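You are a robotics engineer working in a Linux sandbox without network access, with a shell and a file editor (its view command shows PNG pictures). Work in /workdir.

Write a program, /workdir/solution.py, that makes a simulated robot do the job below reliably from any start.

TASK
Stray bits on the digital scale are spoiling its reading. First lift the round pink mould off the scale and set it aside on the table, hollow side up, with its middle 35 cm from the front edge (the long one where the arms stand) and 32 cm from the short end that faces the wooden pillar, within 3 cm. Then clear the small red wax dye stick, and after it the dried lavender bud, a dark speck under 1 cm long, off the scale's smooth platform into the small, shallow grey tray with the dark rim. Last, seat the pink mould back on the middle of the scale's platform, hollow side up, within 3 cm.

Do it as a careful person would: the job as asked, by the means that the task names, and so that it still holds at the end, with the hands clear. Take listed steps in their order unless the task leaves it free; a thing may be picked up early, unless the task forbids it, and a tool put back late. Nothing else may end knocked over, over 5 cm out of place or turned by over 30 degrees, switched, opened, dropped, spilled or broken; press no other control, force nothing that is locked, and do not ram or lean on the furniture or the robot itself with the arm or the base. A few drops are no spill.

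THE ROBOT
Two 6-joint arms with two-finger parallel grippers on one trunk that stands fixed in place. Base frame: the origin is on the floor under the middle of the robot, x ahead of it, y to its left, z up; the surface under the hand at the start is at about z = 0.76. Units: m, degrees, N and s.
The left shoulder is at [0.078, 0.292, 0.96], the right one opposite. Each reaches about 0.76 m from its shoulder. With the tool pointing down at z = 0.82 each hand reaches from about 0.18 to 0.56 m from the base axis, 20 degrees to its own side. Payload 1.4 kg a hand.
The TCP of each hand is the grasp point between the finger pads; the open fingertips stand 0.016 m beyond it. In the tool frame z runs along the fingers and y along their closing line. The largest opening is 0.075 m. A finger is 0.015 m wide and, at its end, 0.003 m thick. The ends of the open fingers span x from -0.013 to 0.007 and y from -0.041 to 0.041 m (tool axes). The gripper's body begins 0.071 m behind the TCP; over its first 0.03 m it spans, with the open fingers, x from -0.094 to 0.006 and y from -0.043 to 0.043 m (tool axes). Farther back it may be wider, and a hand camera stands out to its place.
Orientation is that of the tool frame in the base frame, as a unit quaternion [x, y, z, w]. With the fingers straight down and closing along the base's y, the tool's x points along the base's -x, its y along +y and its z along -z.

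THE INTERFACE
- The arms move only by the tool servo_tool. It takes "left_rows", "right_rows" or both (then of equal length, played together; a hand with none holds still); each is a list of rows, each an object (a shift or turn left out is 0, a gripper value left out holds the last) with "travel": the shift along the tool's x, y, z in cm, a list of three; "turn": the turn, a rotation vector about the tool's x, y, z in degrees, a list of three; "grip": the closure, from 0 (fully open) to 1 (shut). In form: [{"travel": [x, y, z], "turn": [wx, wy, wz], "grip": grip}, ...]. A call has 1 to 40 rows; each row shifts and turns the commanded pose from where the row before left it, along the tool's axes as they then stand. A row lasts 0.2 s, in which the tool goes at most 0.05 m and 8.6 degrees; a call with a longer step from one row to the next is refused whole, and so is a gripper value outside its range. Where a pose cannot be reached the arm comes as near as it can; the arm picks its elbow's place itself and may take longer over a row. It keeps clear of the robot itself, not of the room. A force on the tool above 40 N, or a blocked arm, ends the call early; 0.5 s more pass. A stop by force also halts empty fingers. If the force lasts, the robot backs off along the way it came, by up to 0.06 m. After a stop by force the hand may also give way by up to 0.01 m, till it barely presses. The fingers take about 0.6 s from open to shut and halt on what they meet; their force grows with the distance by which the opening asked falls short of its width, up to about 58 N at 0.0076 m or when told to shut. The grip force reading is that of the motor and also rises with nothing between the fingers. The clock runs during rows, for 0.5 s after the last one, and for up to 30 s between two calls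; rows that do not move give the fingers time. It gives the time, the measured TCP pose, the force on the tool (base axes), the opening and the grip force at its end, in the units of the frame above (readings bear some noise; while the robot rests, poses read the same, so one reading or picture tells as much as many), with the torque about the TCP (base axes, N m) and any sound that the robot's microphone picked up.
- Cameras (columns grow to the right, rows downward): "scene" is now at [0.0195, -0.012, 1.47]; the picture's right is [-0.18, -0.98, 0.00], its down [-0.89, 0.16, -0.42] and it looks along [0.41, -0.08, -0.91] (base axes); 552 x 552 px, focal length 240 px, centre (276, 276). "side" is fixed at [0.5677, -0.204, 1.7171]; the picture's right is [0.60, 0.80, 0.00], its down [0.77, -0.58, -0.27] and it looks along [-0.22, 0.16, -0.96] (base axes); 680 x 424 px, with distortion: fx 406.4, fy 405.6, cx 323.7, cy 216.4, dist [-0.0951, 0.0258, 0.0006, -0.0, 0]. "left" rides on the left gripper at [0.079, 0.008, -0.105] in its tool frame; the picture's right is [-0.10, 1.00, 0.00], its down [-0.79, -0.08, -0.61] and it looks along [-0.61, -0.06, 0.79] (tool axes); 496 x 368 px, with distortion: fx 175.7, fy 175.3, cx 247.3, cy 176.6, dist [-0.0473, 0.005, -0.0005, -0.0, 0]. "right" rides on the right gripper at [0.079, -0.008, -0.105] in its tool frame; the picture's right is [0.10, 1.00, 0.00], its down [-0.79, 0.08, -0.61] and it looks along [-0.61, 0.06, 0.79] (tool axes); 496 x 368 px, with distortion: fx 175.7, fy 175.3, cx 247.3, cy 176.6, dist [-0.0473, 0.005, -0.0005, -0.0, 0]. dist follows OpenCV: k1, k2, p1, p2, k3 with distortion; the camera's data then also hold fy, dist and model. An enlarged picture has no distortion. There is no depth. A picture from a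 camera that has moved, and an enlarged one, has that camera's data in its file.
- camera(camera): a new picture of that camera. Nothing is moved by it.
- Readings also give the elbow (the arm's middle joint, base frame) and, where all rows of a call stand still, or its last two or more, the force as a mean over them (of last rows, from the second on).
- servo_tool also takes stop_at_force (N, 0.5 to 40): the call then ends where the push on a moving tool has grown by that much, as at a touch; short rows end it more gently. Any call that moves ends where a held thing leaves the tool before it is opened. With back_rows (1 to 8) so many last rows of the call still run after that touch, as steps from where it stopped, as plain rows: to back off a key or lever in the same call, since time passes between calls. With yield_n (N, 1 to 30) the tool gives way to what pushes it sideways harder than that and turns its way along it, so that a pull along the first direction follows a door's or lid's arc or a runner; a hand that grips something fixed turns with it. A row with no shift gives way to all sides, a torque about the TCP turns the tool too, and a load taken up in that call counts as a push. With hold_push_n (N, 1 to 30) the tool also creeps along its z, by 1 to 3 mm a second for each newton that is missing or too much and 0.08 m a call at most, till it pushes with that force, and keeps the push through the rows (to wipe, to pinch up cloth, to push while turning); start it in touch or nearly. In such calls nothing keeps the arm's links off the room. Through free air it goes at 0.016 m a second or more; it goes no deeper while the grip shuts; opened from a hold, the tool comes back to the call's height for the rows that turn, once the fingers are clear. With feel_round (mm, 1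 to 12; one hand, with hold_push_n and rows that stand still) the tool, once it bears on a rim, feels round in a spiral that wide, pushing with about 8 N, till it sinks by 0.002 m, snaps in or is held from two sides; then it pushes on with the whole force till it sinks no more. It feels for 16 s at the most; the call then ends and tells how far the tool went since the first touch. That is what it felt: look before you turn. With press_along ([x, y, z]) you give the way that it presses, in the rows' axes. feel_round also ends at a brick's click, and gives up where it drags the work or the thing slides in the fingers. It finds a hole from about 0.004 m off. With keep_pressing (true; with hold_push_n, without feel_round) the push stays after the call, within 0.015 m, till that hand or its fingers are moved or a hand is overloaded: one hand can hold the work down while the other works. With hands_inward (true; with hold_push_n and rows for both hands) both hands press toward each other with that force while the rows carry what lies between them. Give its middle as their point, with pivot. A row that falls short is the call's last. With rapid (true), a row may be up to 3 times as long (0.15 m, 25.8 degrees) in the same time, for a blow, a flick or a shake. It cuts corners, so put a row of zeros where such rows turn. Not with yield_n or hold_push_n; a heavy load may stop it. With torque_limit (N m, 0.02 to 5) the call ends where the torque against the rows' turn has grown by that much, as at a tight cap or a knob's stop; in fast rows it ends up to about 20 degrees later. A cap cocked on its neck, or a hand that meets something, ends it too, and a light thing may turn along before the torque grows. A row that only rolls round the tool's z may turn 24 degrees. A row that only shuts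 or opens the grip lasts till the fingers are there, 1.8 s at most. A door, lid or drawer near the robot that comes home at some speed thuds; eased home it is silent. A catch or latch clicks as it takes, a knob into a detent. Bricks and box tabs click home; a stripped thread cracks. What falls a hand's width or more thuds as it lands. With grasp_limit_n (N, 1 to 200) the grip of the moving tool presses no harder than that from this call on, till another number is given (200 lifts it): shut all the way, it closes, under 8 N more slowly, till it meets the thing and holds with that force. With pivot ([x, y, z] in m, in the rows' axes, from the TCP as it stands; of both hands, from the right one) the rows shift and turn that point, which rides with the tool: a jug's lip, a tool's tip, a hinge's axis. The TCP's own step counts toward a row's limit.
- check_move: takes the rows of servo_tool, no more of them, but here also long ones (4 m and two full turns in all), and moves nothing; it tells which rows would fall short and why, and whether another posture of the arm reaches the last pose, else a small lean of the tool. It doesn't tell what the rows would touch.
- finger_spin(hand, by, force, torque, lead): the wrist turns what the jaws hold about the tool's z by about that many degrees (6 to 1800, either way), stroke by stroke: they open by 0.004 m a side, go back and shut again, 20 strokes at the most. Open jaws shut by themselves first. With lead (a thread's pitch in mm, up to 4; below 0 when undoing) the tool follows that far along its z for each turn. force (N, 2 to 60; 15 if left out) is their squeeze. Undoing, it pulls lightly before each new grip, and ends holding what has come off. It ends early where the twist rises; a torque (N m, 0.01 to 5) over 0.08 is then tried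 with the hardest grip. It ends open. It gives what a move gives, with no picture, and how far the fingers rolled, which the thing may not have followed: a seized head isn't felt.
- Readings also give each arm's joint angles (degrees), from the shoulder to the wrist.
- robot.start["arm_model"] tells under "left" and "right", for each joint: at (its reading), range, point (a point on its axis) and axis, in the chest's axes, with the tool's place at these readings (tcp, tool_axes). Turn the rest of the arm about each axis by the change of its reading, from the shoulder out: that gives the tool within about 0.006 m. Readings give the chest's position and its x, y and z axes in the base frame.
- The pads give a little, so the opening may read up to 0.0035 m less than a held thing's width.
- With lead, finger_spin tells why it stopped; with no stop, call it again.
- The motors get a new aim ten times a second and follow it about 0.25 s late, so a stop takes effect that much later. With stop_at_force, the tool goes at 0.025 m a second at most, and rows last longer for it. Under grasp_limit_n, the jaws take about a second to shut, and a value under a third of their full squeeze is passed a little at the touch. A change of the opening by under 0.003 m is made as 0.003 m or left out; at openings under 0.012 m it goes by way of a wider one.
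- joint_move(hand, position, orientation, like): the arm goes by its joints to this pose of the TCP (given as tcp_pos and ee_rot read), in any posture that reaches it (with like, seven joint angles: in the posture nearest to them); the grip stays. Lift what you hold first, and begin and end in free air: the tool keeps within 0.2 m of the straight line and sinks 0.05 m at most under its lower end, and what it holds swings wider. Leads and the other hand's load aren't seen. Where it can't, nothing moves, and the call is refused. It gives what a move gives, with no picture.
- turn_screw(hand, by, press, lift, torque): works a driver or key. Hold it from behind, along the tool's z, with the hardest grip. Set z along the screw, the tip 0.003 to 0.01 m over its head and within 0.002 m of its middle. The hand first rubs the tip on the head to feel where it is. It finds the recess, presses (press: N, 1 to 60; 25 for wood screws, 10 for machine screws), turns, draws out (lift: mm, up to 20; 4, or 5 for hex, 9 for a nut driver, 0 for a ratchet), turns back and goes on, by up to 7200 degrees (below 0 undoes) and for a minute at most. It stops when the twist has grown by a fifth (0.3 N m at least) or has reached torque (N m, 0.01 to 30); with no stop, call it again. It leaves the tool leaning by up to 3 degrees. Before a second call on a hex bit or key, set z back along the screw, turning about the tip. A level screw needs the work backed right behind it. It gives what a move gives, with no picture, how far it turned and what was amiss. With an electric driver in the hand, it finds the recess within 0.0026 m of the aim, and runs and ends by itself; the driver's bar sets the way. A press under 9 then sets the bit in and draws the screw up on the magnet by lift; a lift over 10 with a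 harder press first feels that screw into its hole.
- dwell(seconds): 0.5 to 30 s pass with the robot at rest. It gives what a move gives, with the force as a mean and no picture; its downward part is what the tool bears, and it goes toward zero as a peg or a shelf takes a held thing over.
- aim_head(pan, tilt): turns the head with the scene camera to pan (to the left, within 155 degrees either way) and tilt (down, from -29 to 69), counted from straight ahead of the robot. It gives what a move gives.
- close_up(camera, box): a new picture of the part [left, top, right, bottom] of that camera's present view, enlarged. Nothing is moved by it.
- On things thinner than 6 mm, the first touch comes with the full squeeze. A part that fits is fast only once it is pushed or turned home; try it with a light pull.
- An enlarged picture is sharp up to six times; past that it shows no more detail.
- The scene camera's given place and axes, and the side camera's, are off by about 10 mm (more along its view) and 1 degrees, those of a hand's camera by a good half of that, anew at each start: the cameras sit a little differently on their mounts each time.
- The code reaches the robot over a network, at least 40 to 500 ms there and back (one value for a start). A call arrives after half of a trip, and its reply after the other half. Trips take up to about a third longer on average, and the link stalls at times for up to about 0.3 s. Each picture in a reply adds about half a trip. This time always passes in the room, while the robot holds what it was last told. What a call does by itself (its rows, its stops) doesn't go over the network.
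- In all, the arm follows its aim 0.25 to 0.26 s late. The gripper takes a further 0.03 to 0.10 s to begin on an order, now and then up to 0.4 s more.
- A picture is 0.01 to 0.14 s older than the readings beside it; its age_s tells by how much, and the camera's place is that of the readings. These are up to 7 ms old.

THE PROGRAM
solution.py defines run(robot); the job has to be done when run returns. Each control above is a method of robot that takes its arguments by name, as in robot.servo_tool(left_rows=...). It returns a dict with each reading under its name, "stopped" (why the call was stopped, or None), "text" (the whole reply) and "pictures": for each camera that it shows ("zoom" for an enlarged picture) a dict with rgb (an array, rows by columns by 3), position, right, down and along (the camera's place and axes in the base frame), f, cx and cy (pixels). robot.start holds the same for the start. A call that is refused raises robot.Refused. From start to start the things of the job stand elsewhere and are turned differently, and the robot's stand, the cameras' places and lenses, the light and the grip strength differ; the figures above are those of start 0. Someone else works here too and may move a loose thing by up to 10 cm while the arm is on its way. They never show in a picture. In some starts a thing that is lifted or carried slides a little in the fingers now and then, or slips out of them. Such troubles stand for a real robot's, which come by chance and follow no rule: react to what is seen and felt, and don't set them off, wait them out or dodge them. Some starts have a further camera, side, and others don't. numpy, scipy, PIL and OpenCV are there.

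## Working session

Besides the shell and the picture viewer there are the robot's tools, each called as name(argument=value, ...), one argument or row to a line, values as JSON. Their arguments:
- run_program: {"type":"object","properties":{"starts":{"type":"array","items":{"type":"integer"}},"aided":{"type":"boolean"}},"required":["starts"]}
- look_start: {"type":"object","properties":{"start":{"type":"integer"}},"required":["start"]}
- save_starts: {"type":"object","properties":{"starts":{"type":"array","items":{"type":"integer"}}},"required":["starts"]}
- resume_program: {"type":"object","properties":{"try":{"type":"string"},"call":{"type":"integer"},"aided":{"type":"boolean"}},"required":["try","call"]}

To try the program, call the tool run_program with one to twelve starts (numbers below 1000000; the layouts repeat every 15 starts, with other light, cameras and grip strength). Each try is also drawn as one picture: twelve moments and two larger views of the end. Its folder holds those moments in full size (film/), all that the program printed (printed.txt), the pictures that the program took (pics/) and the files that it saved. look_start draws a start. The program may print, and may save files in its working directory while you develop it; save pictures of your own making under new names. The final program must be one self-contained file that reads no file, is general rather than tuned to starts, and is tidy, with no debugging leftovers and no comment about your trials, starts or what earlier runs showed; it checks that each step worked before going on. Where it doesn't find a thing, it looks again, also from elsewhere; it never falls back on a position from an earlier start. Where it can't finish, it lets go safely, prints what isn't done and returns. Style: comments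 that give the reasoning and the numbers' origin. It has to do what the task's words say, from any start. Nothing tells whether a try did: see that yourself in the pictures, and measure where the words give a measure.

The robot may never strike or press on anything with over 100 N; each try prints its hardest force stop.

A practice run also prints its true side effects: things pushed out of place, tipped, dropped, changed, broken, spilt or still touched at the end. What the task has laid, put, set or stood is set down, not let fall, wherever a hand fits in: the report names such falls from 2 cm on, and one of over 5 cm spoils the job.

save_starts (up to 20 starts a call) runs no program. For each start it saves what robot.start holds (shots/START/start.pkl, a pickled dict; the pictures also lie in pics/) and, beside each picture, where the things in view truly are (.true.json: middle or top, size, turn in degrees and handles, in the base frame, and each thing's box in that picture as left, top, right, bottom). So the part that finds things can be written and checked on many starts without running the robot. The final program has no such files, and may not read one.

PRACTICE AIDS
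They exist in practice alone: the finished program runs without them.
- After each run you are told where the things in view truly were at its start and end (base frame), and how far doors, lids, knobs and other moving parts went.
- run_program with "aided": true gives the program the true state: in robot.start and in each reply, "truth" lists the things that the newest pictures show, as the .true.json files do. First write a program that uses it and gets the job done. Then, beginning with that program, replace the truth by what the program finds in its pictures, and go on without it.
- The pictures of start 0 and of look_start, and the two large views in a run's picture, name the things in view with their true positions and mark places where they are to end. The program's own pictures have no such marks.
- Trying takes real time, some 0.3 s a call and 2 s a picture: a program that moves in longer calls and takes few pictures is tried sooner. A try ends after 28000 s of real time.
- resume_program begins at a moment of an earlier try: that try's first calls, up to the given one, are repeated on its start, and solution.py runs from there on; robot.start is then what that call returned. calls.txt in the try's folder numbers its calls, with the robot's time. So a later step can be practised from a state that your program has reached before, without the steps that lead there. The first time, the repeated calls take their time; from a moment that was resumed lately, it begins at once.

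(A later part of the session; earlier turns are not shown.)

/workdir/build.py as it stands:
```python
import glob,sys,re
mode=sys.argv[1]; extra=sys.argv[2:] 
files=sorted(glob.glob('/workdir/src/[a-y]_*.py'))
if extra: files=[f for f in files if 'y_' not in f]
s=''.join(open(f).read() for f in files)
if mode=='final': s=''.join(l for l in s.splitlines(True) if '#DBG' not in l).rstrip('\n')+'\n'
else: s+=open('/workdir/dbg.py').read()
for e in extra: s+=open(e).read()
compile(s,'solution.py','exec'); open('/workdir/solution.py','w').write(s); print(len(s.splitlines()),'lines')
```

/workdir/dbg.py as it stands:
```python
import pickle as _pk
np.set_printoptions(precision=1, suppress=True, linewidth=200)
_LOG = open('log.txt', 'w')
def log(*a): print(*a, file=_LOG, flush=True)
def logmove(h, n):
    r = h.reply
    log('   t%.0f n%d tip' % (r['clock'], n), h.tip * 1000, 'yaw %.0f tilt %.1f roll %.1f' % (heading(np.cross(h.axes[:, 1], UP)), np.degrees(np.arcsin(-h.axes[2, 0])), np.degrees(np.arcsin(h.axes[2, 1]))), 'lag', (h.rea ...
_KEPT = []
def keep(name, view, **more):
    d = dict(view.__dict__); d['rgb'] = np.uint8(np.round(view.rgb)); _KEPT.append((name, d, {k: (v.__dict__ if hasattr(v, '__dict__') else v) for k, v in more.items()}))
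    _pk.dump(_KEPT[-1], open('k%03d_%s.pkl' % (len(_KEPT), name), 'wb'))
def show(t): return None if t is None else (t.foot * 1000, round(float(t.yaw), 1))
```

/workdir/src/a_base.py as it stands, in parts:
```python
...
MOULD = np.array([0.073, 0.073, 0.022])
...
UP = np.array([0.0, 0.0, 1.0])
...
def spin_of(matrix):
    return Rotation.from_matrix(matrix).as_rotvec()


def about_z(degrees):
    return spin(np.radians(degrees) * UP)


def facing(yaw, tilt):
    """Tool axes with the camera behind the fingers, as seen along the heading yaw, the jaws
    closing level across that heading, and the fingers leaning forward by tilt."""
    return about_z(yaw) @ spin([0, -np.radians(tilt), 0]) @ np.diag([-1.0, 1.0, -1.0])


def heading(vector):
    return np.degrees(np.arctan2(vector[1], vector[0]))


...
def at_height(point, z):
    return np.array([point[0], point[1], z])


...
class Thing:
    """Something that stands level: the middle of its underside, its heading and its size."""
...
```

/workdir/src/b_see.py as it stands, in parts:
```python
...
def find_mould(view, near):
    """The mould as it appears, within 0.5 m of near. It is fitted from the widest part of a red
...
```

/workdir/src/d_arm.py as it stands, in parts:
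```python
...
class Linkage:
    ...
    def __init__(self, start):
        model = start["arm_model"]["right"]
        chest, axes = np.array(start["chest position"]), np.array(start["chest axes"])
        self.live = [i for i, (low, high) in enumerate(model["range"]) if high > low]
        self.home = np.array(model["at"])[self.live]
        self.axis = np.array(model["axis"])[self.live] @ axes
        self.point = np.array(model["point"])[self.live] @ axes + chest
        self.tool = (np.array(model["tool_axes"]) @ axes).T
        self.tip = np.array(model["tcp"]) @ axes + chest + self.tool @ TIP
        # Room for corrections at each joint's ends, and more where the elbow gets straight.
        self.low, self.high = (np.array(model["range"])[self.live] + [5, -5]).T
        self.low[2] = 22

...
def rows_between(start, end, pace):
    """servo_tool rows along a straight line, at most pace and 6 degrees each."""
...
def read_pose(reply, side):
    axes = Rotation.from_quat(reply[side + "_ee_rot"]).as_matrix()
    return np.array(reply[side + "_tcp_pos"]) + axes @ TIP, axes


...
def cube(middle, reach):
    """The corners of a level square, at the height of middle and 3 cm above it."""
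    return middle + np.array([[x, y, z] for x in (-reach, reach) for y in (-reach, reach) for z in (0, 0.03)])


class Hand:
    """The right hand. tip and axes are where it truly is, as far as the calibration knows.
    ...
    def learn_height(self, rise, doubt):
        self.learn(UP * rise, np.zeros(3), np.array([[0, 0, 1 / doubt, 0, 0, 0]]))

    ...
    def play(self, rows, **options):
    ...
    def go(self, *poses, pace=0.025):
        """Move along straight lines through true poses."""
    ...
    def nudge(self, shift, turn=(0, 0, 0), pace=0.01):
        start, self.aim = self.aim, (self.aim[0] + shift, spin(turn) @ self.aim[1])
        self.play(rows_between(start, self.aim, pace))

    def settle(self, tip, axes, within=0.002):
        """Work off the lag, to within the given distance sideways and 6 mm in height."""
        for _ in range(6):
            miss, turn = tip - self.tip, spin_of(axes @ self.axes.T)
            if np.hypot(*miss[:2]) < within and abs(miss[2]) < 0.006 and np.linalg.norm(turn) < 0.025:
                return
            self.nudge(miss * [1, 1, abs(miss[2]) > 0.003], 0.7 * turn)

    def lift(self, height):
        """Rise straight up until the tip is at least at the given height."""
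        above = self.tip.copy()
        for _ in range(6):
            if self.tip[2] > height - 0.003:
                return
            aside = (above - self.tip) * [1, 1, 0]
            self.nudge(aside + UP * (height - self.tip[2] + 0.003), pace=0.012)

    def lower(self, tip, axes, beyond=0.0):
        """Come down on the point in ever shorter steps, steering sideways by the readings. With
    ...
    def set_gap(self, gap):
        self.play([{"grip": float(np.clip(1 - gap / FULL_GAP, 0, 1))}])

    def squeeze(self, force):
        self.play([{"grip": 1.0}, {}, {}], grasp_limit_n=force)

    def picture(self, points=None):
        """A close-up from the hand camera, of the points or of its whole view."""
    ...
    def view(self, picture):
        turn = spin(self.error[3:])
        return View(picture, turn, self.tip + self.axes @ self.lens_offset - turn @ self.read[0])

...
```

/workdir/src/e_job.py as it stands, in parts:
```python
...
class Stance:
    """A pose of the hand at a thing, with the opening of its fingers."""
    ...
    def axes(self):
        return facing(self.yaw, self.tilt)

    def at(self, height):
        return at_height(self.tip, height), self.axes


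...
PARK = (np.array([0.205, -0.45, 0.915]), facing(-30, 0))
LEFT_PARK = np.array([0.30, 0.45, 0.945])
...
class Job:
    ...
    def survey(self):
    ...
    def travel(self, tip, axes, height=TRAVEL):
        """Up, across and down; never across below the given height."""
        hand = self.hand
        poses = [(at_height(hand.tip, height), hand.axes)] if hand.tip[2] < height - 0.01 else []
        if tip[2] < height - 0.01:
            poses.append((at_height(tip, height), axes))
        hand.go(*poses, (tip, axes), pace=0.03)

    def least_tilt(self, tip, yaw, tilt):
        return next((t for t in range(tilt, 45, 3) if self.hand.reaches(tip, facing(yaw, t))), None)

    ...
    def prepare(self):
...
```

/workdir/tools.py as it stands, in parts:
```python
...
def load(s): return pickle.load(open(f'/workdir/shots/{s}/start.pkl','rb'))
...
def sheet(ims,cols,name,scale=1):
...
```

```bash
cd /workdir; cat runs/007_start0/log.txt | cut -c1-170; cat >> tools.py <<'EOF'
def kept(run,sel=None):
    out=[]
    for f in sorted(glob.glob(f'/workdir/runs/{run}/k[0-9]*.pkl')):
        n=os.path.basename(f)[1:-4]
        if sel is None or any(x in n for x in sel): out.append((n,)+pickle.load(open(f,'rb'))[1:])
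    return out
def ksheet(run,sel=None,cols=4,scale=0.75,name='/workdir/v/a.png'):
    ims=[]
    for n,d,m in kept(run,sel):
        i=d['rgb'].copy()
        if i.shape[0]>400: i=cv2.resize(i,(369,369),interpolation=cv2.INTER_AREA)
        cv2.putText(i,n,(4,18),0,0.65,(255,255,0),2); ims.append(i)
    sheet(ims,cols,name,scale)
EOF
python -c "
from tools import *
ksheet('007_start0')"
```

```text
   t7 n12 tip [ 202.9 -448.   913.8] yaw -30 tilt -0.6 roll 0.1 lag [-2.1  2.  -1.2] F [-2.0, 2.6, 0.0] gap 74.9 0.1 
scale 148 [411.8 128.1 795.1] 0.3288402806503529
survey tray (array([ 424.1, -120.2,  760. ]), -42.2) mould (array([412.4, 167.7, 801. ]), -0.1) stick (array([438.8,  72.9, 801. ]), 0.5) bud (array([372.1,  76.9, 801. ]
   t17 n1 tip [ 203.3 -448.4  914.1] yaw -30 tilt -0.5 roll 0.1 lag [-1.7  1.6 -0.9] F [-1.8, 2.1, -0.6] gap 74.9 0.1 
   t20 n6 tip [ 221.8 -320.1  900.8] yaw 0 tilt -0.1 roll 0.2 lag [ 1.8 -0.1  0.8] F [1.3, -1.5, 0.8] gap 74.9 0.0 
tips [  2.9  -1.4 -10.5] [-0.2 -0.  -0.1]
   t25 n17 tip [368.4  54.6 874.2] yaw 90 tilt 7.9 roll -0.5 lag [ 1.2 -3.2  3.2] F [-6.6, -8.8, -1.2] gap 74.9 0.1 
scale fit 138 [2.  0.8 1.4 0.5 1.1 0.2]
  learn [ 7.9 28.2  3.6] [ 3.9 -4.9  1.8] -> error [ 8.9 28.1  4.2] [ 3.9 -4.3  1.8]
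front [-222.    0.    0.]
   t28 n7 tip [389.1  98.6 888.2] yaw 61 tilt 18.2 roll 0.1 lag [-2.9  0.7  2.2] F [-3.9, -3.1, -1.5] gap 74.9 0.1 
scale fit None None
   t31 n7 tip [459.6  55.7 857.6] yaw 95 tilt 22.2 roll -1.0 lag [2.5 2.3 6.1] F [4.4, 3.7, 2.5] gap 74.9 0.2 
scale fit 120 [1.2 1.  1.4 0.7 0.8 0.4]
  learn [-3.  -1.1 -0.9] [-0.  -0.3  0.3] -> error [10.2 24.5  4.7] [ 2.9 -5.5  1.9]
front [-220.    0.    0.]
spot [540.8 -61.9 760. ] from scale [ 129. -190.  -41.]
world - truth [11.8 10.1  0. ]
tilt 28
   t34 n1 tip [454.4  53.1 852. ] yaw 95 tilt 22.1 roll -0.7 lag [-0.3  0.6  1.6] F [0.6, 1.1, 0.7] gap 32.0 0.0 
   t37 n10 tip [432.7 147.  861.8] yaw 50 tilt 28.4 roll -0.0 lag [-0.3 -0.   3.7] F [0.7, -0.8, 0.4] gap 32.0 0.0 
mould seen (array([412.1, 169.4, 804. ]), -0.5) (array([413.4, 172.4, 801. ]), -0.5) scene (array([412.4, 167.7, 801. ]), -0.1)
   t39 n2 tip [435.1 151.5 851.2] yaw 50 tilt 28.8 roll 0.0 lag [1.2 0.9 7.9] F [4.5, 4.8, 1.1] gap 32.0 0.1 
   t41 n2 tip [434.1 150.8 839.2] yaw 50 tilt 27.9 roll 0.1 lag [ 0.7 -0.3  7.1] F [-2.2, -3.7, 0.0] gap 32.0 0.1 
   t42 n1 tip [435.7 152.4 838.8] yaw 50 tilt 28.6 roll -0.0 lag [ 2.4  0.5 10.1] F [5.6, 4.7, 1.7] gap 32.0 0.2 
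   t43 n1 tip [435.6 152.3 836.5] yaw 50 tilt 28.6 roll -0.0 lag [ 2.2  0.4 11.3] F [0.1, -0.3, 1.0] gap 32.0 0.1 
   t44 n1 tip [434.9 152.3 831.4] yaw 50 tilt 28.2 roll 0.0 lag [2.5 0.7 9.4] F [-4.1, -4.6, 0.5] gap 32.0 0.1 
mould seen (array([411.8, 169.6, 803.6]), 3.8) (array([413.3, 172.9, 801. ]), 3.8) scene (array([412.4, 167.7, 801. ]), -0.1)
target [433.9 152.3 813. ]
   t46 n2 tip [434.6 152.8 819.1] yaw 50 tilt 28.5 roll 0.0 lag [ 2.8  1.  11. ] F [1.7, 0.8, 2.4] gap 32.0 0.0 
   t48 n1 tip [433.5 152.5 812.6] yaw 50 tilt 28.1 roll 0.0 lag [ 2.1  0.9 11.2] F [-6.4, -8.3, 2.2] gap 32.0 0.1 
   t49 n1 tip [433.8 152.6 812.6] yaw 50 tilt 28.2 roll -0.1 lag [ 2.1  1.1 14.2] F [-2.2, -3.6, 2.9] gap 32.0 0.0 
   t50 n1 tip [433.9 153.  812.4] yaw 50 tilt 28.2 roll -0.0 lag [ 2.2  1.5 17. ] F [2.1, 1.5, 3.0] gap 32.0 0.3 
   t51 n1 tip [435.3 154.2 812. ] yaw 50 tilt 28.7 roll 0.0 lag [ 3.7  2.7 19.4] F [3.2, 2.7, 5.3] gap 32.0 0.1 
True
   t59 n3 tip [435.2 156.8 813.3] yaw 50 tilt 29.0 roll 0.5 lag [ 3.6  5.4 20.6] F [-1.7, -2.1, 5.0] gap 22.6 21.4 
   t62 n4 tip [429.9 149.5 824.3] yaw 50 tilt 26.6 roll 0.4 lag [-1.6 -1.7 -5.4] F [5.4, 7.2, 0.2] gap 19.1 23.2 
   t63 n3 tip [429.8 150.2 841.6] yaw 50 tilt 25.4 roll 0.3 lag [ -6.2  -7.5 -14.5] F [2.6, 2.3, -0.3] gap 19.1 22.1 
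   t64 n2 tip [437.1 159.4 863.3] yaw 50 tilt 29.1 roll 0.2 lag [-3.7 -4.7 -4. ] F [-1.7, -2.8, 1.7] gap 19.1 23.1 
held (array([415.4, 173.1, 839.5]), -20.0) [415.2 175.4 851. ]
   t69 n14 tip [551.5 -90.2 834.7] yaw 50 tilt 26.6 roll 0.2 lag [-12.3 -12.1 -27.8] F [-2.4, -0.1, -2.4] gap 19.1 22.7 
   t72 n6 tip [557.  -87.8 789.7] yaw 50 tilt 28.0 roll -0.4 lag [ -6.4  -9.6 -12.4] F [0.5, -0.1, 1.4] gap 19.1 22.5 
target [562.7 -78.  772.3]
   t73 n2 tip [558.6 -84.8 779.1] yaw 50 tilt 27.7 roll -0.3 lag [ -8.8 -13.7 -12.4] F [-4.3, -2.1, 0.8] gap 19.1 21.9 
   t74 n1 tip [560.7 -81.4 778.5] yaw 50 tilt 27.5 roll -0.0 lag [ -9.4 -15.2  -9. ] F [-14.1, -5.3, 2.4] gap 19.1 21.9 
   t75 n1 tip [560.8 -81.  778.4] yaw 50 tilt 27.7 roll 0.0 lag [ -9.3 -14.8  -5.3] F [-5.2, -2.8, 4.4] gap 19.1 22.5 
True
   t77 n1 tip [568.5 -76.8 780.4] yaw 50 tilt 29.5 roll -0.9 lag [ -1.4 -10.7  -4.2] F [-0.9, 0.0, 2.2] gap 32.0 0.1 
   t79 n4 tip [560.8 -79.  798. ] yaw 50 tilt 27.6 roll 0.3 lag [ -8.8 -12.7 -28.7] F [-0.7, -0.1, -2.8] gap 32.0 0.2 
   t81 n3 tip [567.  -78.  824.2] yaw 50 tilt 27.4 roll 0.4 lag [ -9.6 -13.7 -28. ] F [-7.5, -2.8, -1.1] gap 32.0 0.1 
   t86 n19 tip [ 198.6 -457.7  896.6] yaw -30 tilt 0.3 roll 0.1 lag [ -6.   -6.7 -18.4] F [-1.1, 3.1, -0.5] gap 32.0 0.0 
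survey tray (array([ 424.5, -120.5,  760. ]), -41.7) mould (array([540.8, -67.5, 760. ]), -3.6) stick (array([451.3, -31.5, 760. ]), 18.1) bud (array([372.3,  77. , 801. 
```

View /workdir/v/a.png

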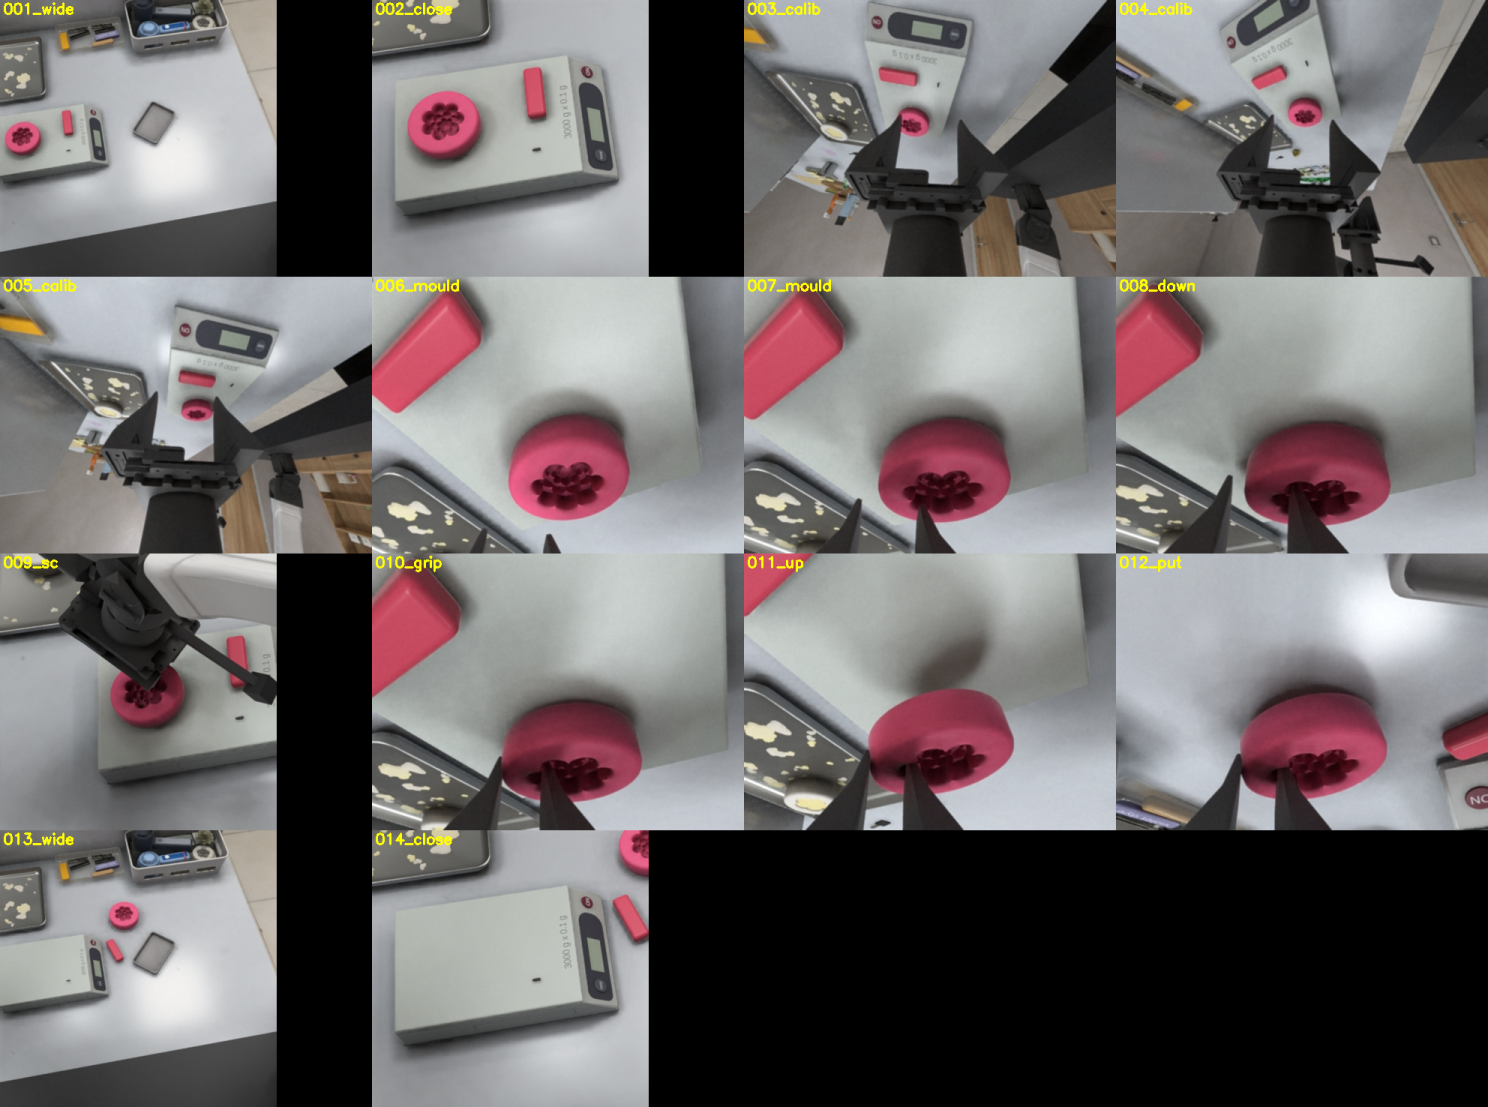

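```bash
cd /workdir; ls runs/007_start0; sed -n 33,48p runs/007_start0/calls.txt | cut -c1-420
```

```text
calls.txt
film
film.png
k001_wide.pkl
k002_close.pkl
k003_calib.pkl
k004_calib.pkl
k005_calib.pkl
k006_mould.pkl
k007_mould.pkl
k008_down.pkl
k009_sc.pkl
k010_grip.pkl
k011_up.pkl
k012_put.pkl
k013_wide.pkl
k014_close.pkl
log.txt
pics
printed.txt
solution.py
33 51.2 s servo_tool
34 51.6 s close_up
35 52.4 s close_up
36 59.0 s servo_tool
37 59.5 s close_up
38 61.8 s servo_tool
39 63.4 s servo_tool
40 64.5 s servo_tool
41 65.1 s close_up
42 69.3 s servo_tool
43 71.5 s servo_tool
44 72.9 s servo_tool
45 74.0 s servo_tool
46 75.2 s servo_tool
47 75.7 s close_up
48 77.3 s servo_tool
```

```bash
cd /workdir; python - <<'EOF'
s=open('dbg.py').read()
s=s.replace("r['stopped'] or '')","r['stopped'] or '', *[l[:300] for l in r['text'].splitlines() if not l.startswith(('clock','left_','right_','chest','head','truth'))])")
open('dbg.py','w').write(s)
EOF
cat > x2.py <<'EOF'

def run(robot):
    h=Hand(robot)
    robot.servo_tool(left_rows=rows_between(read_pose(robot.start,'left'),(LEFT_PARK,read_pose(robot.start,'left')[1]),0.03))
    A=facing(50,28); a=np.array([0.425,0.125,0.88]); b=np.array([0.55,-0.10,0.88])
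    h.go((a,A)); log(h.reply['text'])
    log('free air: up/down nudges')
    for d in(-15,-15,-3,-3,-3,-3,38,27,10): h.nudge(UP*d/1000)
    log('across'); h.go((b,A),pace=0.02); h.go((a,A),pace=0.02); h.go((b,A),pace=0.02)
    log('press table'); h.go((at_height(b,0.80),A))
    for d in(-15,-15,-10,-5,-5,-5,-5,-5,-5): h.nudge(UP*d/1000)
    log('wait'); h.play([{}]*3); h.play([{}]*3)
    log('up'); 
    for d in(10,10,10,10,10,10,10): h.nudge(UP*d/1000)
    h.go((b,A)); h.go((a,A)); h.go(PARK)
EOF
python build.py dev x2.py
```

```text
1115 lines
```

run_program(
  starts=[0],
)

```text
start 0: the program ran to its end; ended at 68 s after 37 calls; force stops 0; side effects: none; picture: runs/008_start0/film.png
truly, at the start (base frame, m): seven-petal silicone mould middle [0.4, 0.158, 0.812], turned -90.0 degrees; white desk top top [0.39, -0.2, 0.76], turned -90.0 degrees; wax dye stick middle [0.425, 0.063, 0.807], turned -90.0 degrees; small weighing tray top [0.415, -0.13, 0.763], turned -131.0 degrees; scale platform top [0.4, 0.118, 0.801], turned -90.0 degrees; digital scale middle [0.4, 0.102, 0.78], turned 0.0 degrees; tare button middle [0.35, 0.004, 0.783], slid to -0.0 (shut 0.0, open 0.002); scale power button middle [0.456, 0.005, 0.784], slid to -0.0 (shut 0.0, open 0.002); small weighing tray middle [0.415, -0.13, 0.766], turned -131.0 degrees; steel tray middle [0.625, 0.235, 0.769], turned -90.0 degrees; lockable drawer middle [0.344, -0.017, 0.64], slid to 0.0 (shut 0.0, open 0.33); large fresh five-petal wax flower middle [0.65, 0.285, 0.778], turned -90.0 degrees; five-petal silicone mould middle [0.65, 0.285, 0.777], turned -90.0 degrees; wax rose middle [0.55, 0.415, 0.775], turned -90.0 degrees; wax dye stick middle [0.693, 0.053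, 0.77], turned -87.0 degrees; blue hand fan rotor middle [0.659, -0.165, 0.803], turned to 0.0 degrees (shut 0.0, open 360.0)
truly, at the end (base frame, m): seven-petal silicone mould middle [0.4, 0.158, 0.812], turned -90.0 degrees; white desk top top [0.39, -0.2, 0.76], turned -90.0 degrees; wax dye stick middle [0.425, 0.063, 0.807], turned -90.0 degrees; small weighing tray top [0.415, -0.13, 0.763], turned -131.0 degrees; scale platform top [0.4, 0.118, 0.801], turned -90.0 degrees; wax rose middle [0.55, 0.415, 0.775], turned -90.0 degrees; wax blossom middle [0.485, 0.661, 0.767], turned -95.0 degrees; wax pumpkin middle [0.482, 0.699, 0.771], turned -102.0 degrees; wax star middle [0.536, 0.656, 0.765], turned -93.0 degrees; digital scale middle [0.4, 0.102, 0.78], turned 0.0 degrees; wax daisy middle [0.486, 0.741, 0.765], turned -84.0 degrees; wax medallion middle [0.537, 0.71, 0.766], turned -99.0 degrees; wax bear middle [0.588, 0.662, 0.77], turned -79.0 degrees; drawer key middle [0.672, 0.465, 0.762], turned -70.0 degrees; large fresh five-petal wax flower middle [0.65, 0.285, 0.778], turned -90.0 degrees; five-petal silicone mould middle [0.65, 0.285, 0.777], turned -90.0 degrees
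truly, parts that move: tare button slides from 0 (shut) to 2 (open) mm: -0 at the start, -0 to -0 on the way, -0 at the end; scale power button slides from 0 (shut) to 2 (open) mm: -0 at the start, -0 to -0 on the way, -0 at the end; lockable drawer slides from 0 (shut) to 330 (open) mm: 0 at the start, 0 to 0 on the way, 0 at the end; blue hand fan rotor turns from 0 (shut) to 360 (open) degrees: 0 at the start, 0 to 0 on the way, 0 at the end; black hand fan rotor turns from 0 (shut) to 360 (open) degrees: 0 at the start, 0 to 0 on the way, 0 at the end; black hand fan button slides from 0 (shut) to 2 (open) mm: -0 at the start, -0 to -0 on the way, -0 at the end
```

```bash
cd /workdir; cat runs/008_start0/log.txt | cut -c1-250
```

```text
   t7 n14 tip [425.  120.3 883.7] yaw 49 tilt 27.3 roll 0.1 lag [-0.  -4.7  3.7] F [-4.7, -5.5, -0.6] gap 74.9 0.1  right joints allow a turn about the tool's z of: [120.0, -120.0]
clock: 7.4
left_tcp_pos: [0.3063, 0.4494, 0.9599]
left_ee_rot: [0.0, 1.0, 0.006, 0.005]
left_wrist_force: [-2.6, -1.5, -1.3]
left_wrist_torque: [0.07, -0.02, 0.01]
left_finger_gap: 0.0749
left_finger_force: 0.0
left_joint angles: [-27.1, 11.2, 0.0, 96.7, 71.2, 90.3, -27.1]
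left_elbow: [0.1241, 0.3331, 1.219]
right_tcp_pos: [0.4237, 0.1188, 0.9007]
right_ee_rot: [-0.406, 0.883, 0.099, 0.214]
right_wrist_force: [-4.7, -5.5, -0.6]
right_wrist_torque: [-0.09, 0.03, -0.06]
right_finger_gap: 0.0749
right_finger_force: 0.1
right_joint angles: [49.0, 53.4, 0.0, 46.6, 52.7, 89.8, -0.3]
right_elbow: [0.2118, -0.1251, 1.1181]
right joints allow a turn about the tool's z of: [120.0, -120.0]
chest position: [-0.0001, -0.0002, 0.96]
chest axes: [[1.0, 0.0, 0.0], [0.0, 1.0, 0.0], [0.0, 0.0, 1.0]]
head pan, tilt: [-10.4, 65.3]
free air: up/down nudges
   t9 n2 tip [427.9 124.8 874.5] yaw 49 tilt 28.6 roll -0.0 lag [ 2.9 -0.2  9.5] F [0.2, -0.5, 2.5] gap 74.9 0.1  right joints allow a turn about the tool's z of: [120.0, -120.0]
   t10 n2 tip [427.9 125.2 860. ] yaw 49 tilt 28.8 roll -0.0 lag [ 2.9  0.2 10. ] F [4.0, 3.6, 1.9] gap 74.9 0.1  right joints allow a turn about the tool's z of: [120.0, -120.0]
   t11 n1 tip [427.6 125.3 856.9] yaw 49 tilt 28.8 roll -0.0 lag [2.6 0.3 9.9] F [1.1, -0.8, 2.0] gap 74.9 0.1  right joints allow a turn about the tool's z of: [120.0, -120.0]
   t12 n1 tip [427.9 125.3 855.3] yaw 49 tilt 28.9 roll -0.0 lag [ 2.9  0.3 11.3] F [0.1, -0.7, 1.5] gap 74.9 0.0  right joints allow a turn about the tool's z of: [120.0, -120.0]
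   t14 n1 tip [427.2 125.  850.6] yaw 50 tilt 28.5 roll -0.0 lag [2.2 0.  9.6] F [1.4, -0.7, 1.5] gap 74.9 0.0  right joints allow a turn about the tool's z of: [120.0, -120.0]
   t15 n1 tip [427.3 125.2 848.2] yaw 50 tilt 28.7 roll 0.0 lag [ 2.3  0.2 10.2] F [2.3, 2.0, 2.0] gap 74.9 0.0  right joints allow a turn about the tool's z of: [120.0, -120.0]
   t16 n4 tip [425.6 122.5 871.2] yaw 50 tilt 27.4 roll -0.0 lag [ 0.6 -2.5 -4.8] F [-2.1, -2.6, -2.2] gap 74.9 0.2  right joints allow a turn about the tool's z of: [120.0, -120.0]
   t18 n3 tip [425.8 122.4 898.8] yaw 50 tilt 27.4 roll -0.0 lag [ 0.8 -2.6 -4.2] F [-7.5, -8.8, -3.4] gap 74.9 0.1  right joints allow a turn about the tool's z of: [120.0, -120.0]
   t19 n2 tip [426.2 123.4 912.5] yaw 49 tilt 27.8 roll -0.0 lag [ 1.2 -1.6 -0.5] F [-2.7, -3.6, -1.8] gap 74.9 0.1  right joints allow a turn about the tool's z of: [120.0, -120.0]
across
   t23 n14 tip [ 549.4 -100.5  882.7] yaw 50 tilt 28.0 roll -0.2 lag [-0.6 -0.5  2.7] F [-3.8, -1.6, -1.2] gap 74.9 0.0  right joints allow a turn about the tool's z of: [150.0, -90.0]
   t27 n14 tip [425.1 123.7 884. ] yaw 50 tilt 28.6 roll 0.2 lag [ 0.1 -1.3  4. ] F [-4.8, -6.1, -1.1] gap 74.9 0.1  right joints allow a turn about the tool's z of: [120.0, -120.0]
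   t31 n14 tip [ 551.1 -100.8  882.6] yaw 50 tilt 28.2 roll -0.2 lag [ 1.1 -0.8  2.6] F [-4.6, -1.2, -1.2] gap 74.9 0.1  right joints allow a turn about the tool's z of: [150.0, -90.0]
press table
   t33 n5 tip [551.2 -99.2 807.6] yaw 50 tilt 28.4 roll -0.4 lag [1.2 0.8 7.6] F [-2.7, -1.1, 0.2] gap 74.9 0.1  right joints allow a turn about the tool's z of: [150.0, -90.0]
   t34 n2 tip [552.1 -99.  793.4] yaw 50 tilt 28.5 roll -0.5 lag [2.1 1.  8.4] F [-4.4, -1.4, 3.0] gap 74.9 0.1  right joints allow a turn about the tool's z of: [150.0, -90.0]
   t36 n2 tip [553.2 -99.3 777.5] yaw 50 tilt 28.5 roll -0.5 lag [3.2 0.7 7.5] F [1.4, 0.9, 1.1] gap 74.9 0.2  right joints allow a turn about the tool's z of: [150.0, -90.0]
   t37 n2 tip [554.1 -98.6 767.8] yaw 50 tilt 28.5 roll -0.5 lag [4.1 1.4 7.8] F [-0.4, -0.4, 2.4] gap 74.9 0.0  right joints allow a turn about the tool's z of: [150.0, -90.0]
   t38 n1 tip [554.5 -98.7 763.6] yaw 50 tilt 28.5 roll -0.5 lag [4.5 1.3 8.6] F [0.7, -0.2, 1.0] gap 74.9 0.0  right joints allow a turn about the tool's z of: [150.0, -90.0]
   t39 n1 tip [553.5 -98.9 757.7] yaw 50 tilt 28.5 roll -0.5 lag [3.5 1.1 7.7] F [0.1, -0.9, 1.4] gap 74.9 0.1  right joints allow a turn about the tool's z of: [150.0, -90.0]
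   t40 n1 tip [554.  -99.3 753.4] yaw 50 tilt 28.5 roll -0.5 lag [4.  0.7 8.4] F [0.3, 1.5, 1.8] gap 74.9 0.2  right joints allow a turn about the tool's z of: [150.0, -90.0]
   t42 n1 tip [554.3 -99.6 752.7] yaw 50 tilt 28.6 roll -0.5 lag [ 4.3  0.4 12.7] F [4.3, 1.0, 3.2] gap 74.9 0.1  right joints allow a turn about the tool's z of: [150.0, -90.0]
   t43 n1 tip [554.  -98.5 752.3] yaw 50 tilt 28.6 roll -0.4 lag [ 4.   1.5 17.3] F [-1.5, -0.3, 5.2] gap 74.9 0.1  right joints allow a turn about the tool's z of: [150.0, -90.0]
   t44 n1 tip [553.4 -97.4 751.6] yaw 50 tilt 29.0 roll 0.0 lag [ 3.4  2.6 21.6] F [-4.9, -2.6, 7.6] gap 74.9 0.1  right joints allow a turn about the tool's z of: [150.0, -90.0]
wait
   t45 n3 tip [553.6 -97.7 751.8] yaw 50 tilt 29.0 roll 0.0 lag [ 3.6  2.3 21.8] F [-2.1, -2.1, 6.4] gap 74.9 0.1  right joints allow a turn about the tool's z of: [150.0, -90.0]
   t47 n3 tip [553.6 -97.6 751.8] yaw 50 tilt 29.0 roll 0.0 lag [ 3.6  2.4 21.8] F [-2.4, -1.0, 7.7] gap 74.9 0.1  right joints allow a turn about the tool's z of: [150.0, -90.0]
up
   t48 n2 tip [553.7 -97.6 752. ] yaw 50 tilt 29.1 roll 0.1 lag [ 3.7  2.4 12. ] F [0.1, 0.3, 4.1] gap 74.9 0.0  right joints allow a turn about the tool's z of: [150.0, -90.0]
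   t50 n2 tip [553.8 -97.6 751.9] yaw 50 tilt 29.1 roll 0.1 lag [3.8 2.4 1.9] F [-1.4, -0.5, 0.9] gap 74.9 0.1  right joints allow a turn about the tool's z of: [150.0, -90.0]
   t51 n2 tip [548.2 -99.9 752.5] yaw 50 tilt 27.8 roll 0.8 lag [-1.8  0.1 -7.5] F [3.9, 1.6, -2.3] gap 74.9 0.0  right joints allow a turn about the tool's z of: [150.0, -90.0]
   t52 n2 tip [ 545.4 -101.1  759.2] yaw 50 tilt 27.3 roll 1.1 lag [ -4.6  -1.1 -10.8] F [-0.1, -0.4, -2.6] gap 74.9 0.0  right joints allow a turn about the tool's z of: [150.0, -90.0]
   t54 n2 tip [ 545.4 -100.8  769.3] yaw 50 tilt 27.3 roll 1.1 lag [ -4.6  -0.8 -10.7] F [-3.9, -1.2, -2.5] gap 74.9 0.0  right joints allow a turn about the tool's z of: [150.0, -90.0]
   t55 n2 tip [ 545.8 -101.   778.6] yaw 50 tilt 27.3 roll 1.1 lag [ -4.2  -1.  -11.4] F [0.9, 0.0, -2.7] gap 74.9 0.0  right joints allow a turn about the tool's z of: [150.0, -90.0]
   t56 n2 tip [ 546.1 -100.6  789.8] yaw 50 tilt 27.3 roll 1.1 lag [ -3.9  -0.6 -10.2] F [0.5, -0.7, -2.4] gap 74.9 0.0  right joints allow a turn about the tool's z of: [150.0, -90.0]
   t58 n5 tip [ 547.3 -100.6  869.4] yaw 50 tilt 27.3 roll 1.1 lag [ -2.7  -0.6 -10.6] F [1.1, -0.2, -2.0] gap 74.9 0.1  right joints allow a turn about the tool's z of: [150.0, -90.0]
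   t62 n12 tip [423.3 125.7 887.2] yaw 50 tilt 28.6 roll 0.2 lag [-1.7  0.7  7.2] F [-5.6, -7.8, -2.0] gap 74.9 0.0  right joints allow a turn about the tool's z of: [120.0, -120.0]
   t68 n26 tip [ 206.4 -448.9  914.2] yaw -30 tilt 0.1 roll 0.3 lag [ 1.4  1.1 -0.8] F [-1.5, 3.4, -1.6] gap 74.9 0.0  right joints allow a turn about the tool's z of: [140.0, -110.0]
```

```bash
cd /workdir; python - <<'EOF'
s=open('dbg.py').read()
s=s.replace("'left_','right_',","'left_','right_','right joints',").replace("'F', r['right_wrist_force']","'el %.0f' % h.joints[2], 'Fz', r['right_wrist_force'][2]")
open('dbg.py','w').write(s)
s=open('src/d_arm.py').read()
s=s.replace("self.low[2] = 22","self.low[2] = 36")
a=s.index("    def settle("); b=s.index("    def lift(")
s=s[:a]+'''    def creep(self, tip, axes, within, stride=0.006):
        """Get to a pose in short steps, to within so much forward, sideways and in height. A
        step that friction swallows is made longer the next time. Returns whether it got there."""
        frame = about_z(heading(np.cross(axes[:, 1], UP)))
        gain = np.ones(3)
        for _ in range(16):
            miss, turn = (tip - self.tip) @ frame, spin_of(axes @ self.axes.T)
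            off = np.abs(miss) > within
            if not off.any():
                return True
            before = self.tip
            step = np.clip(miss * np.where(off, gain, 0.3), -stride, stride)
            self.nudge(frame @ step, 0.3 * turn * (np.linalg.norm(turn) > 0.02))
            gain = np.where(off & ((self.tip - before) @ frame / step < 0.2), 1.5, 0.9)
        return False

'''+s[b:]
s=s.replace('''self.play([{"grip": 1.0}, {}, {}], grasp_limit_n=force)''','''self.play([{"grip": 1.0}], grasp_limit_n=force)''')
open('src/d_arm.py','w').write(s)
EOF
cat > x1.py <<'EOF'

def run(robot):
    J=Job(robot); h=J.hand
    T={t['name']+('_top' if 'top' in t else ''):t for t in robot.start['truth']}
    J.prepare()
    log('world - truth',(J.scale.middle-T['scale platform_top']['top'])*1000)
    yaw=heading(J.mould.foot-h.linkage.point[0])
    def stance(m,tilt,back=0): return Stance(m.foot+about_z(yaw)@[-back,0,0.007],yaw,tilt,0.075)
    tilt=J.least_tilt(stance(J.mould,0).tip+UP*0.04,yaw,10); log('tilt',tilt)
    s=stance(J.mould,tilt,0.024); h.set_gap(s.gap)
    J.travel(*s.at(s.tip[2]+0.05))
    def see(m):
        v=h.view(h.picture(np.vstack([cube(m.foot,0.05),h.tip+h.axes[:,1]*0.045,h.tip-h.axes[:,1]*0.045]))); keep('mould',v); n=find_mould(v,m.foot); log('mould seen',show(n),'was',show(m),'from tip',(n.foot-h.tip)@about_z(yaw)*1000)
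        return v,n
    m=J.mould
    for k,z in enumerate((0.022,0.0)):
        v,n=see(m); h.learn_height(m.foot[2]-n.foot[2],0.0015); m=Thing(at_height(n.foot,m.foot[2]),0,MOULD)
        s=stance(m,tilt,0.024); h.lower(*s.at(s.tip[2]+z)); log(h.creep(*s.at(s.tip[2]+z),[0.004,0.0006,0.004]))
    v,m=see(m); s=stance(m,tilt); log('target',s.tip*1000)
    log(h.creep(s.tip,s.axes,[0.002,0.0006,0.003]))
    v,m=see(m)
    h.squeeze(20); v,m=see(m); grip=h.tip-m.foot
    h.lift(h.tip[2]+0.03)
    see(Thing(h.tip-grip,0,MOULD))
    y2=heading(J.spot-h.linkage.point[0]); A=facing(y2,tilt)
    to=J.spot+about_z(y2-yaw)@grip; yaw=y2
    h.go((at_height(to,h.tip[2]),A),pace=0.02); h.go((to+UP*0.025,A),pace=0.015)
    log('target',to*1000); log(h.lower(to,A,0.015))
    see(Thing(h.tip-grip,0,MOULD))
    h.set_gap(0.075); see(Thing(h.tip-grip,0,MOULD)); h.creep(h.tip+about_z(y2)@[-0.024,0,0.003],A,[0.003,0.001,0.004]); see(Thing(J.spot,0,MOULD)); h.lift(h.tip[2]+0.04)
    J.survey()
EOF
python build.py dev x1.py
```

```text
1139 lines
```

run_program(
  starts=[8],
  aided=true,
)

```text
start 8: the program ran to its end; ended at 77 s after 63 calls; force stops 0; side effects: none; picture: runs/009_start8/film.png
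truly, at the start (base frame, m): seven-petal silicone mould middle [0.45, 0.058, 0.812], turned -90.0 degrees; white desk top top [0.44, -0.3, 0.76], turned -90.0 degrees; wax dye stick middle [0.475, -0.037, 0.807], turned -90.0 degrees; small weighing tray top [0.475, -0.217, 0.763], turned 143.0 degrees; scale platform top [0.45, 0.018, 0.801], turned -90.0 degrees; tare button middle [0.4, -0.096, 0.783], slid to -0.0 (shut 0.0, open 0.002); small weighing tray middle [0.475, -0.217, 0.766], turned 143.0 degrees; scale power button middle [0.506, -0.095, 0.784], slid to -0.0 (shut 0.0, open 0.002); digital scale middle [0.45, 0.002, 0.78], turned 0.0 degrees; lockable drawer middle [0.394, -0.117, 0.64], slid to 0.0 (shut 0.0, open 0.33); wax blossom middle [0.535, 0.561, 0.767], turned -95.0 degrees; wax pumpkin middle [0.532, 0.599, 0.771], turned -102.0 degrees; wax rose middle [0.6, 0.315, 0.775], turned -90.0 degrees; wax star middle [0.586, 0.556, 0.765], turned -93.0 degrees; wax daisy middle [0.536, 0.641, 0.765], turned -84.0 degrees; wax medallion middle [0.587, 0.61, 0.766], turned -99.0 degrees
truly, at the end (base frame, m): seven-petal silicone mould middle [0.575, -0.173, 0.771], turned -120.0 degrees; white desk top top [0.44, -0.3, 0.76], turned -90.0 degrees; wax dye stick middle [0.475, -0.037, 0.807], turned -90.0 degrees; small weighing tray top [0.475, -0.217, 0.763], turned 143.0 degrees; dried lavender bud middle [0.41, -0.032, 0.802], turned -90.0 degrees; scale platform top [0.45, 0.018, 0.801], turned -90.0 degrees; wax blossom middle [0.535, 0.561, 0.767], turned -95.0 degrees; wax pumpkin middle [0.532, 0.599, 0.771], turned -102.0 degrees; wax star middle [0.586, 0.556, 0.765], turned -93.0 degrees; wax daisy middle [0.536, 0.641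, 0.765], turned -84.0 degrees; wax rose middle [0.6, 0.315, 0.775], turned -90.0 degrees; wax medallion middle [0.587, 0.61, 0.766], turned -99.0 degrees; small weighing tray middle [0.475, -0.217, 0.766], turned 143.0 degrees; wax leaf middle [0.536, 0.688, 0.765], turned -103.0 degrees; small wax daisy middle [0.579, 0.649, 0.765], turned -96.0 degrees; drawer lock middle [0.246, -0.12, 0.712], turned to -0.0 degrees (shut 0.0, open 90.0)
truly, parts that move: tare button slides from 0 (shut) to 2 (open) mm: -0 at the start, -0 to -0 on the way, -0 at the end; scale power button slides from 0 (shut) to 2 (open) mm: -0 at the start, -0 to -0 on the way, -0 at the end; lockable drawer slides from 0 (shut) to 330 (open) mm: 0 at the start, 0 to 0 on the way, 0 at the end; drawer lock turns from 0 (shut) to 90 (open) degrees: -0 at the start, -0 to -0 on the way, -0 at the end; blue hand fan rotor turns from 0 (shut) to 360 (open) degrees: 0 at the start, 0 to 0 on the way, 0 at the end; black hand fan rotor turns from 0 (shut) to 360 (open) degrees: 0 at the start, 0 to 0 on the way, 0 at the end
```

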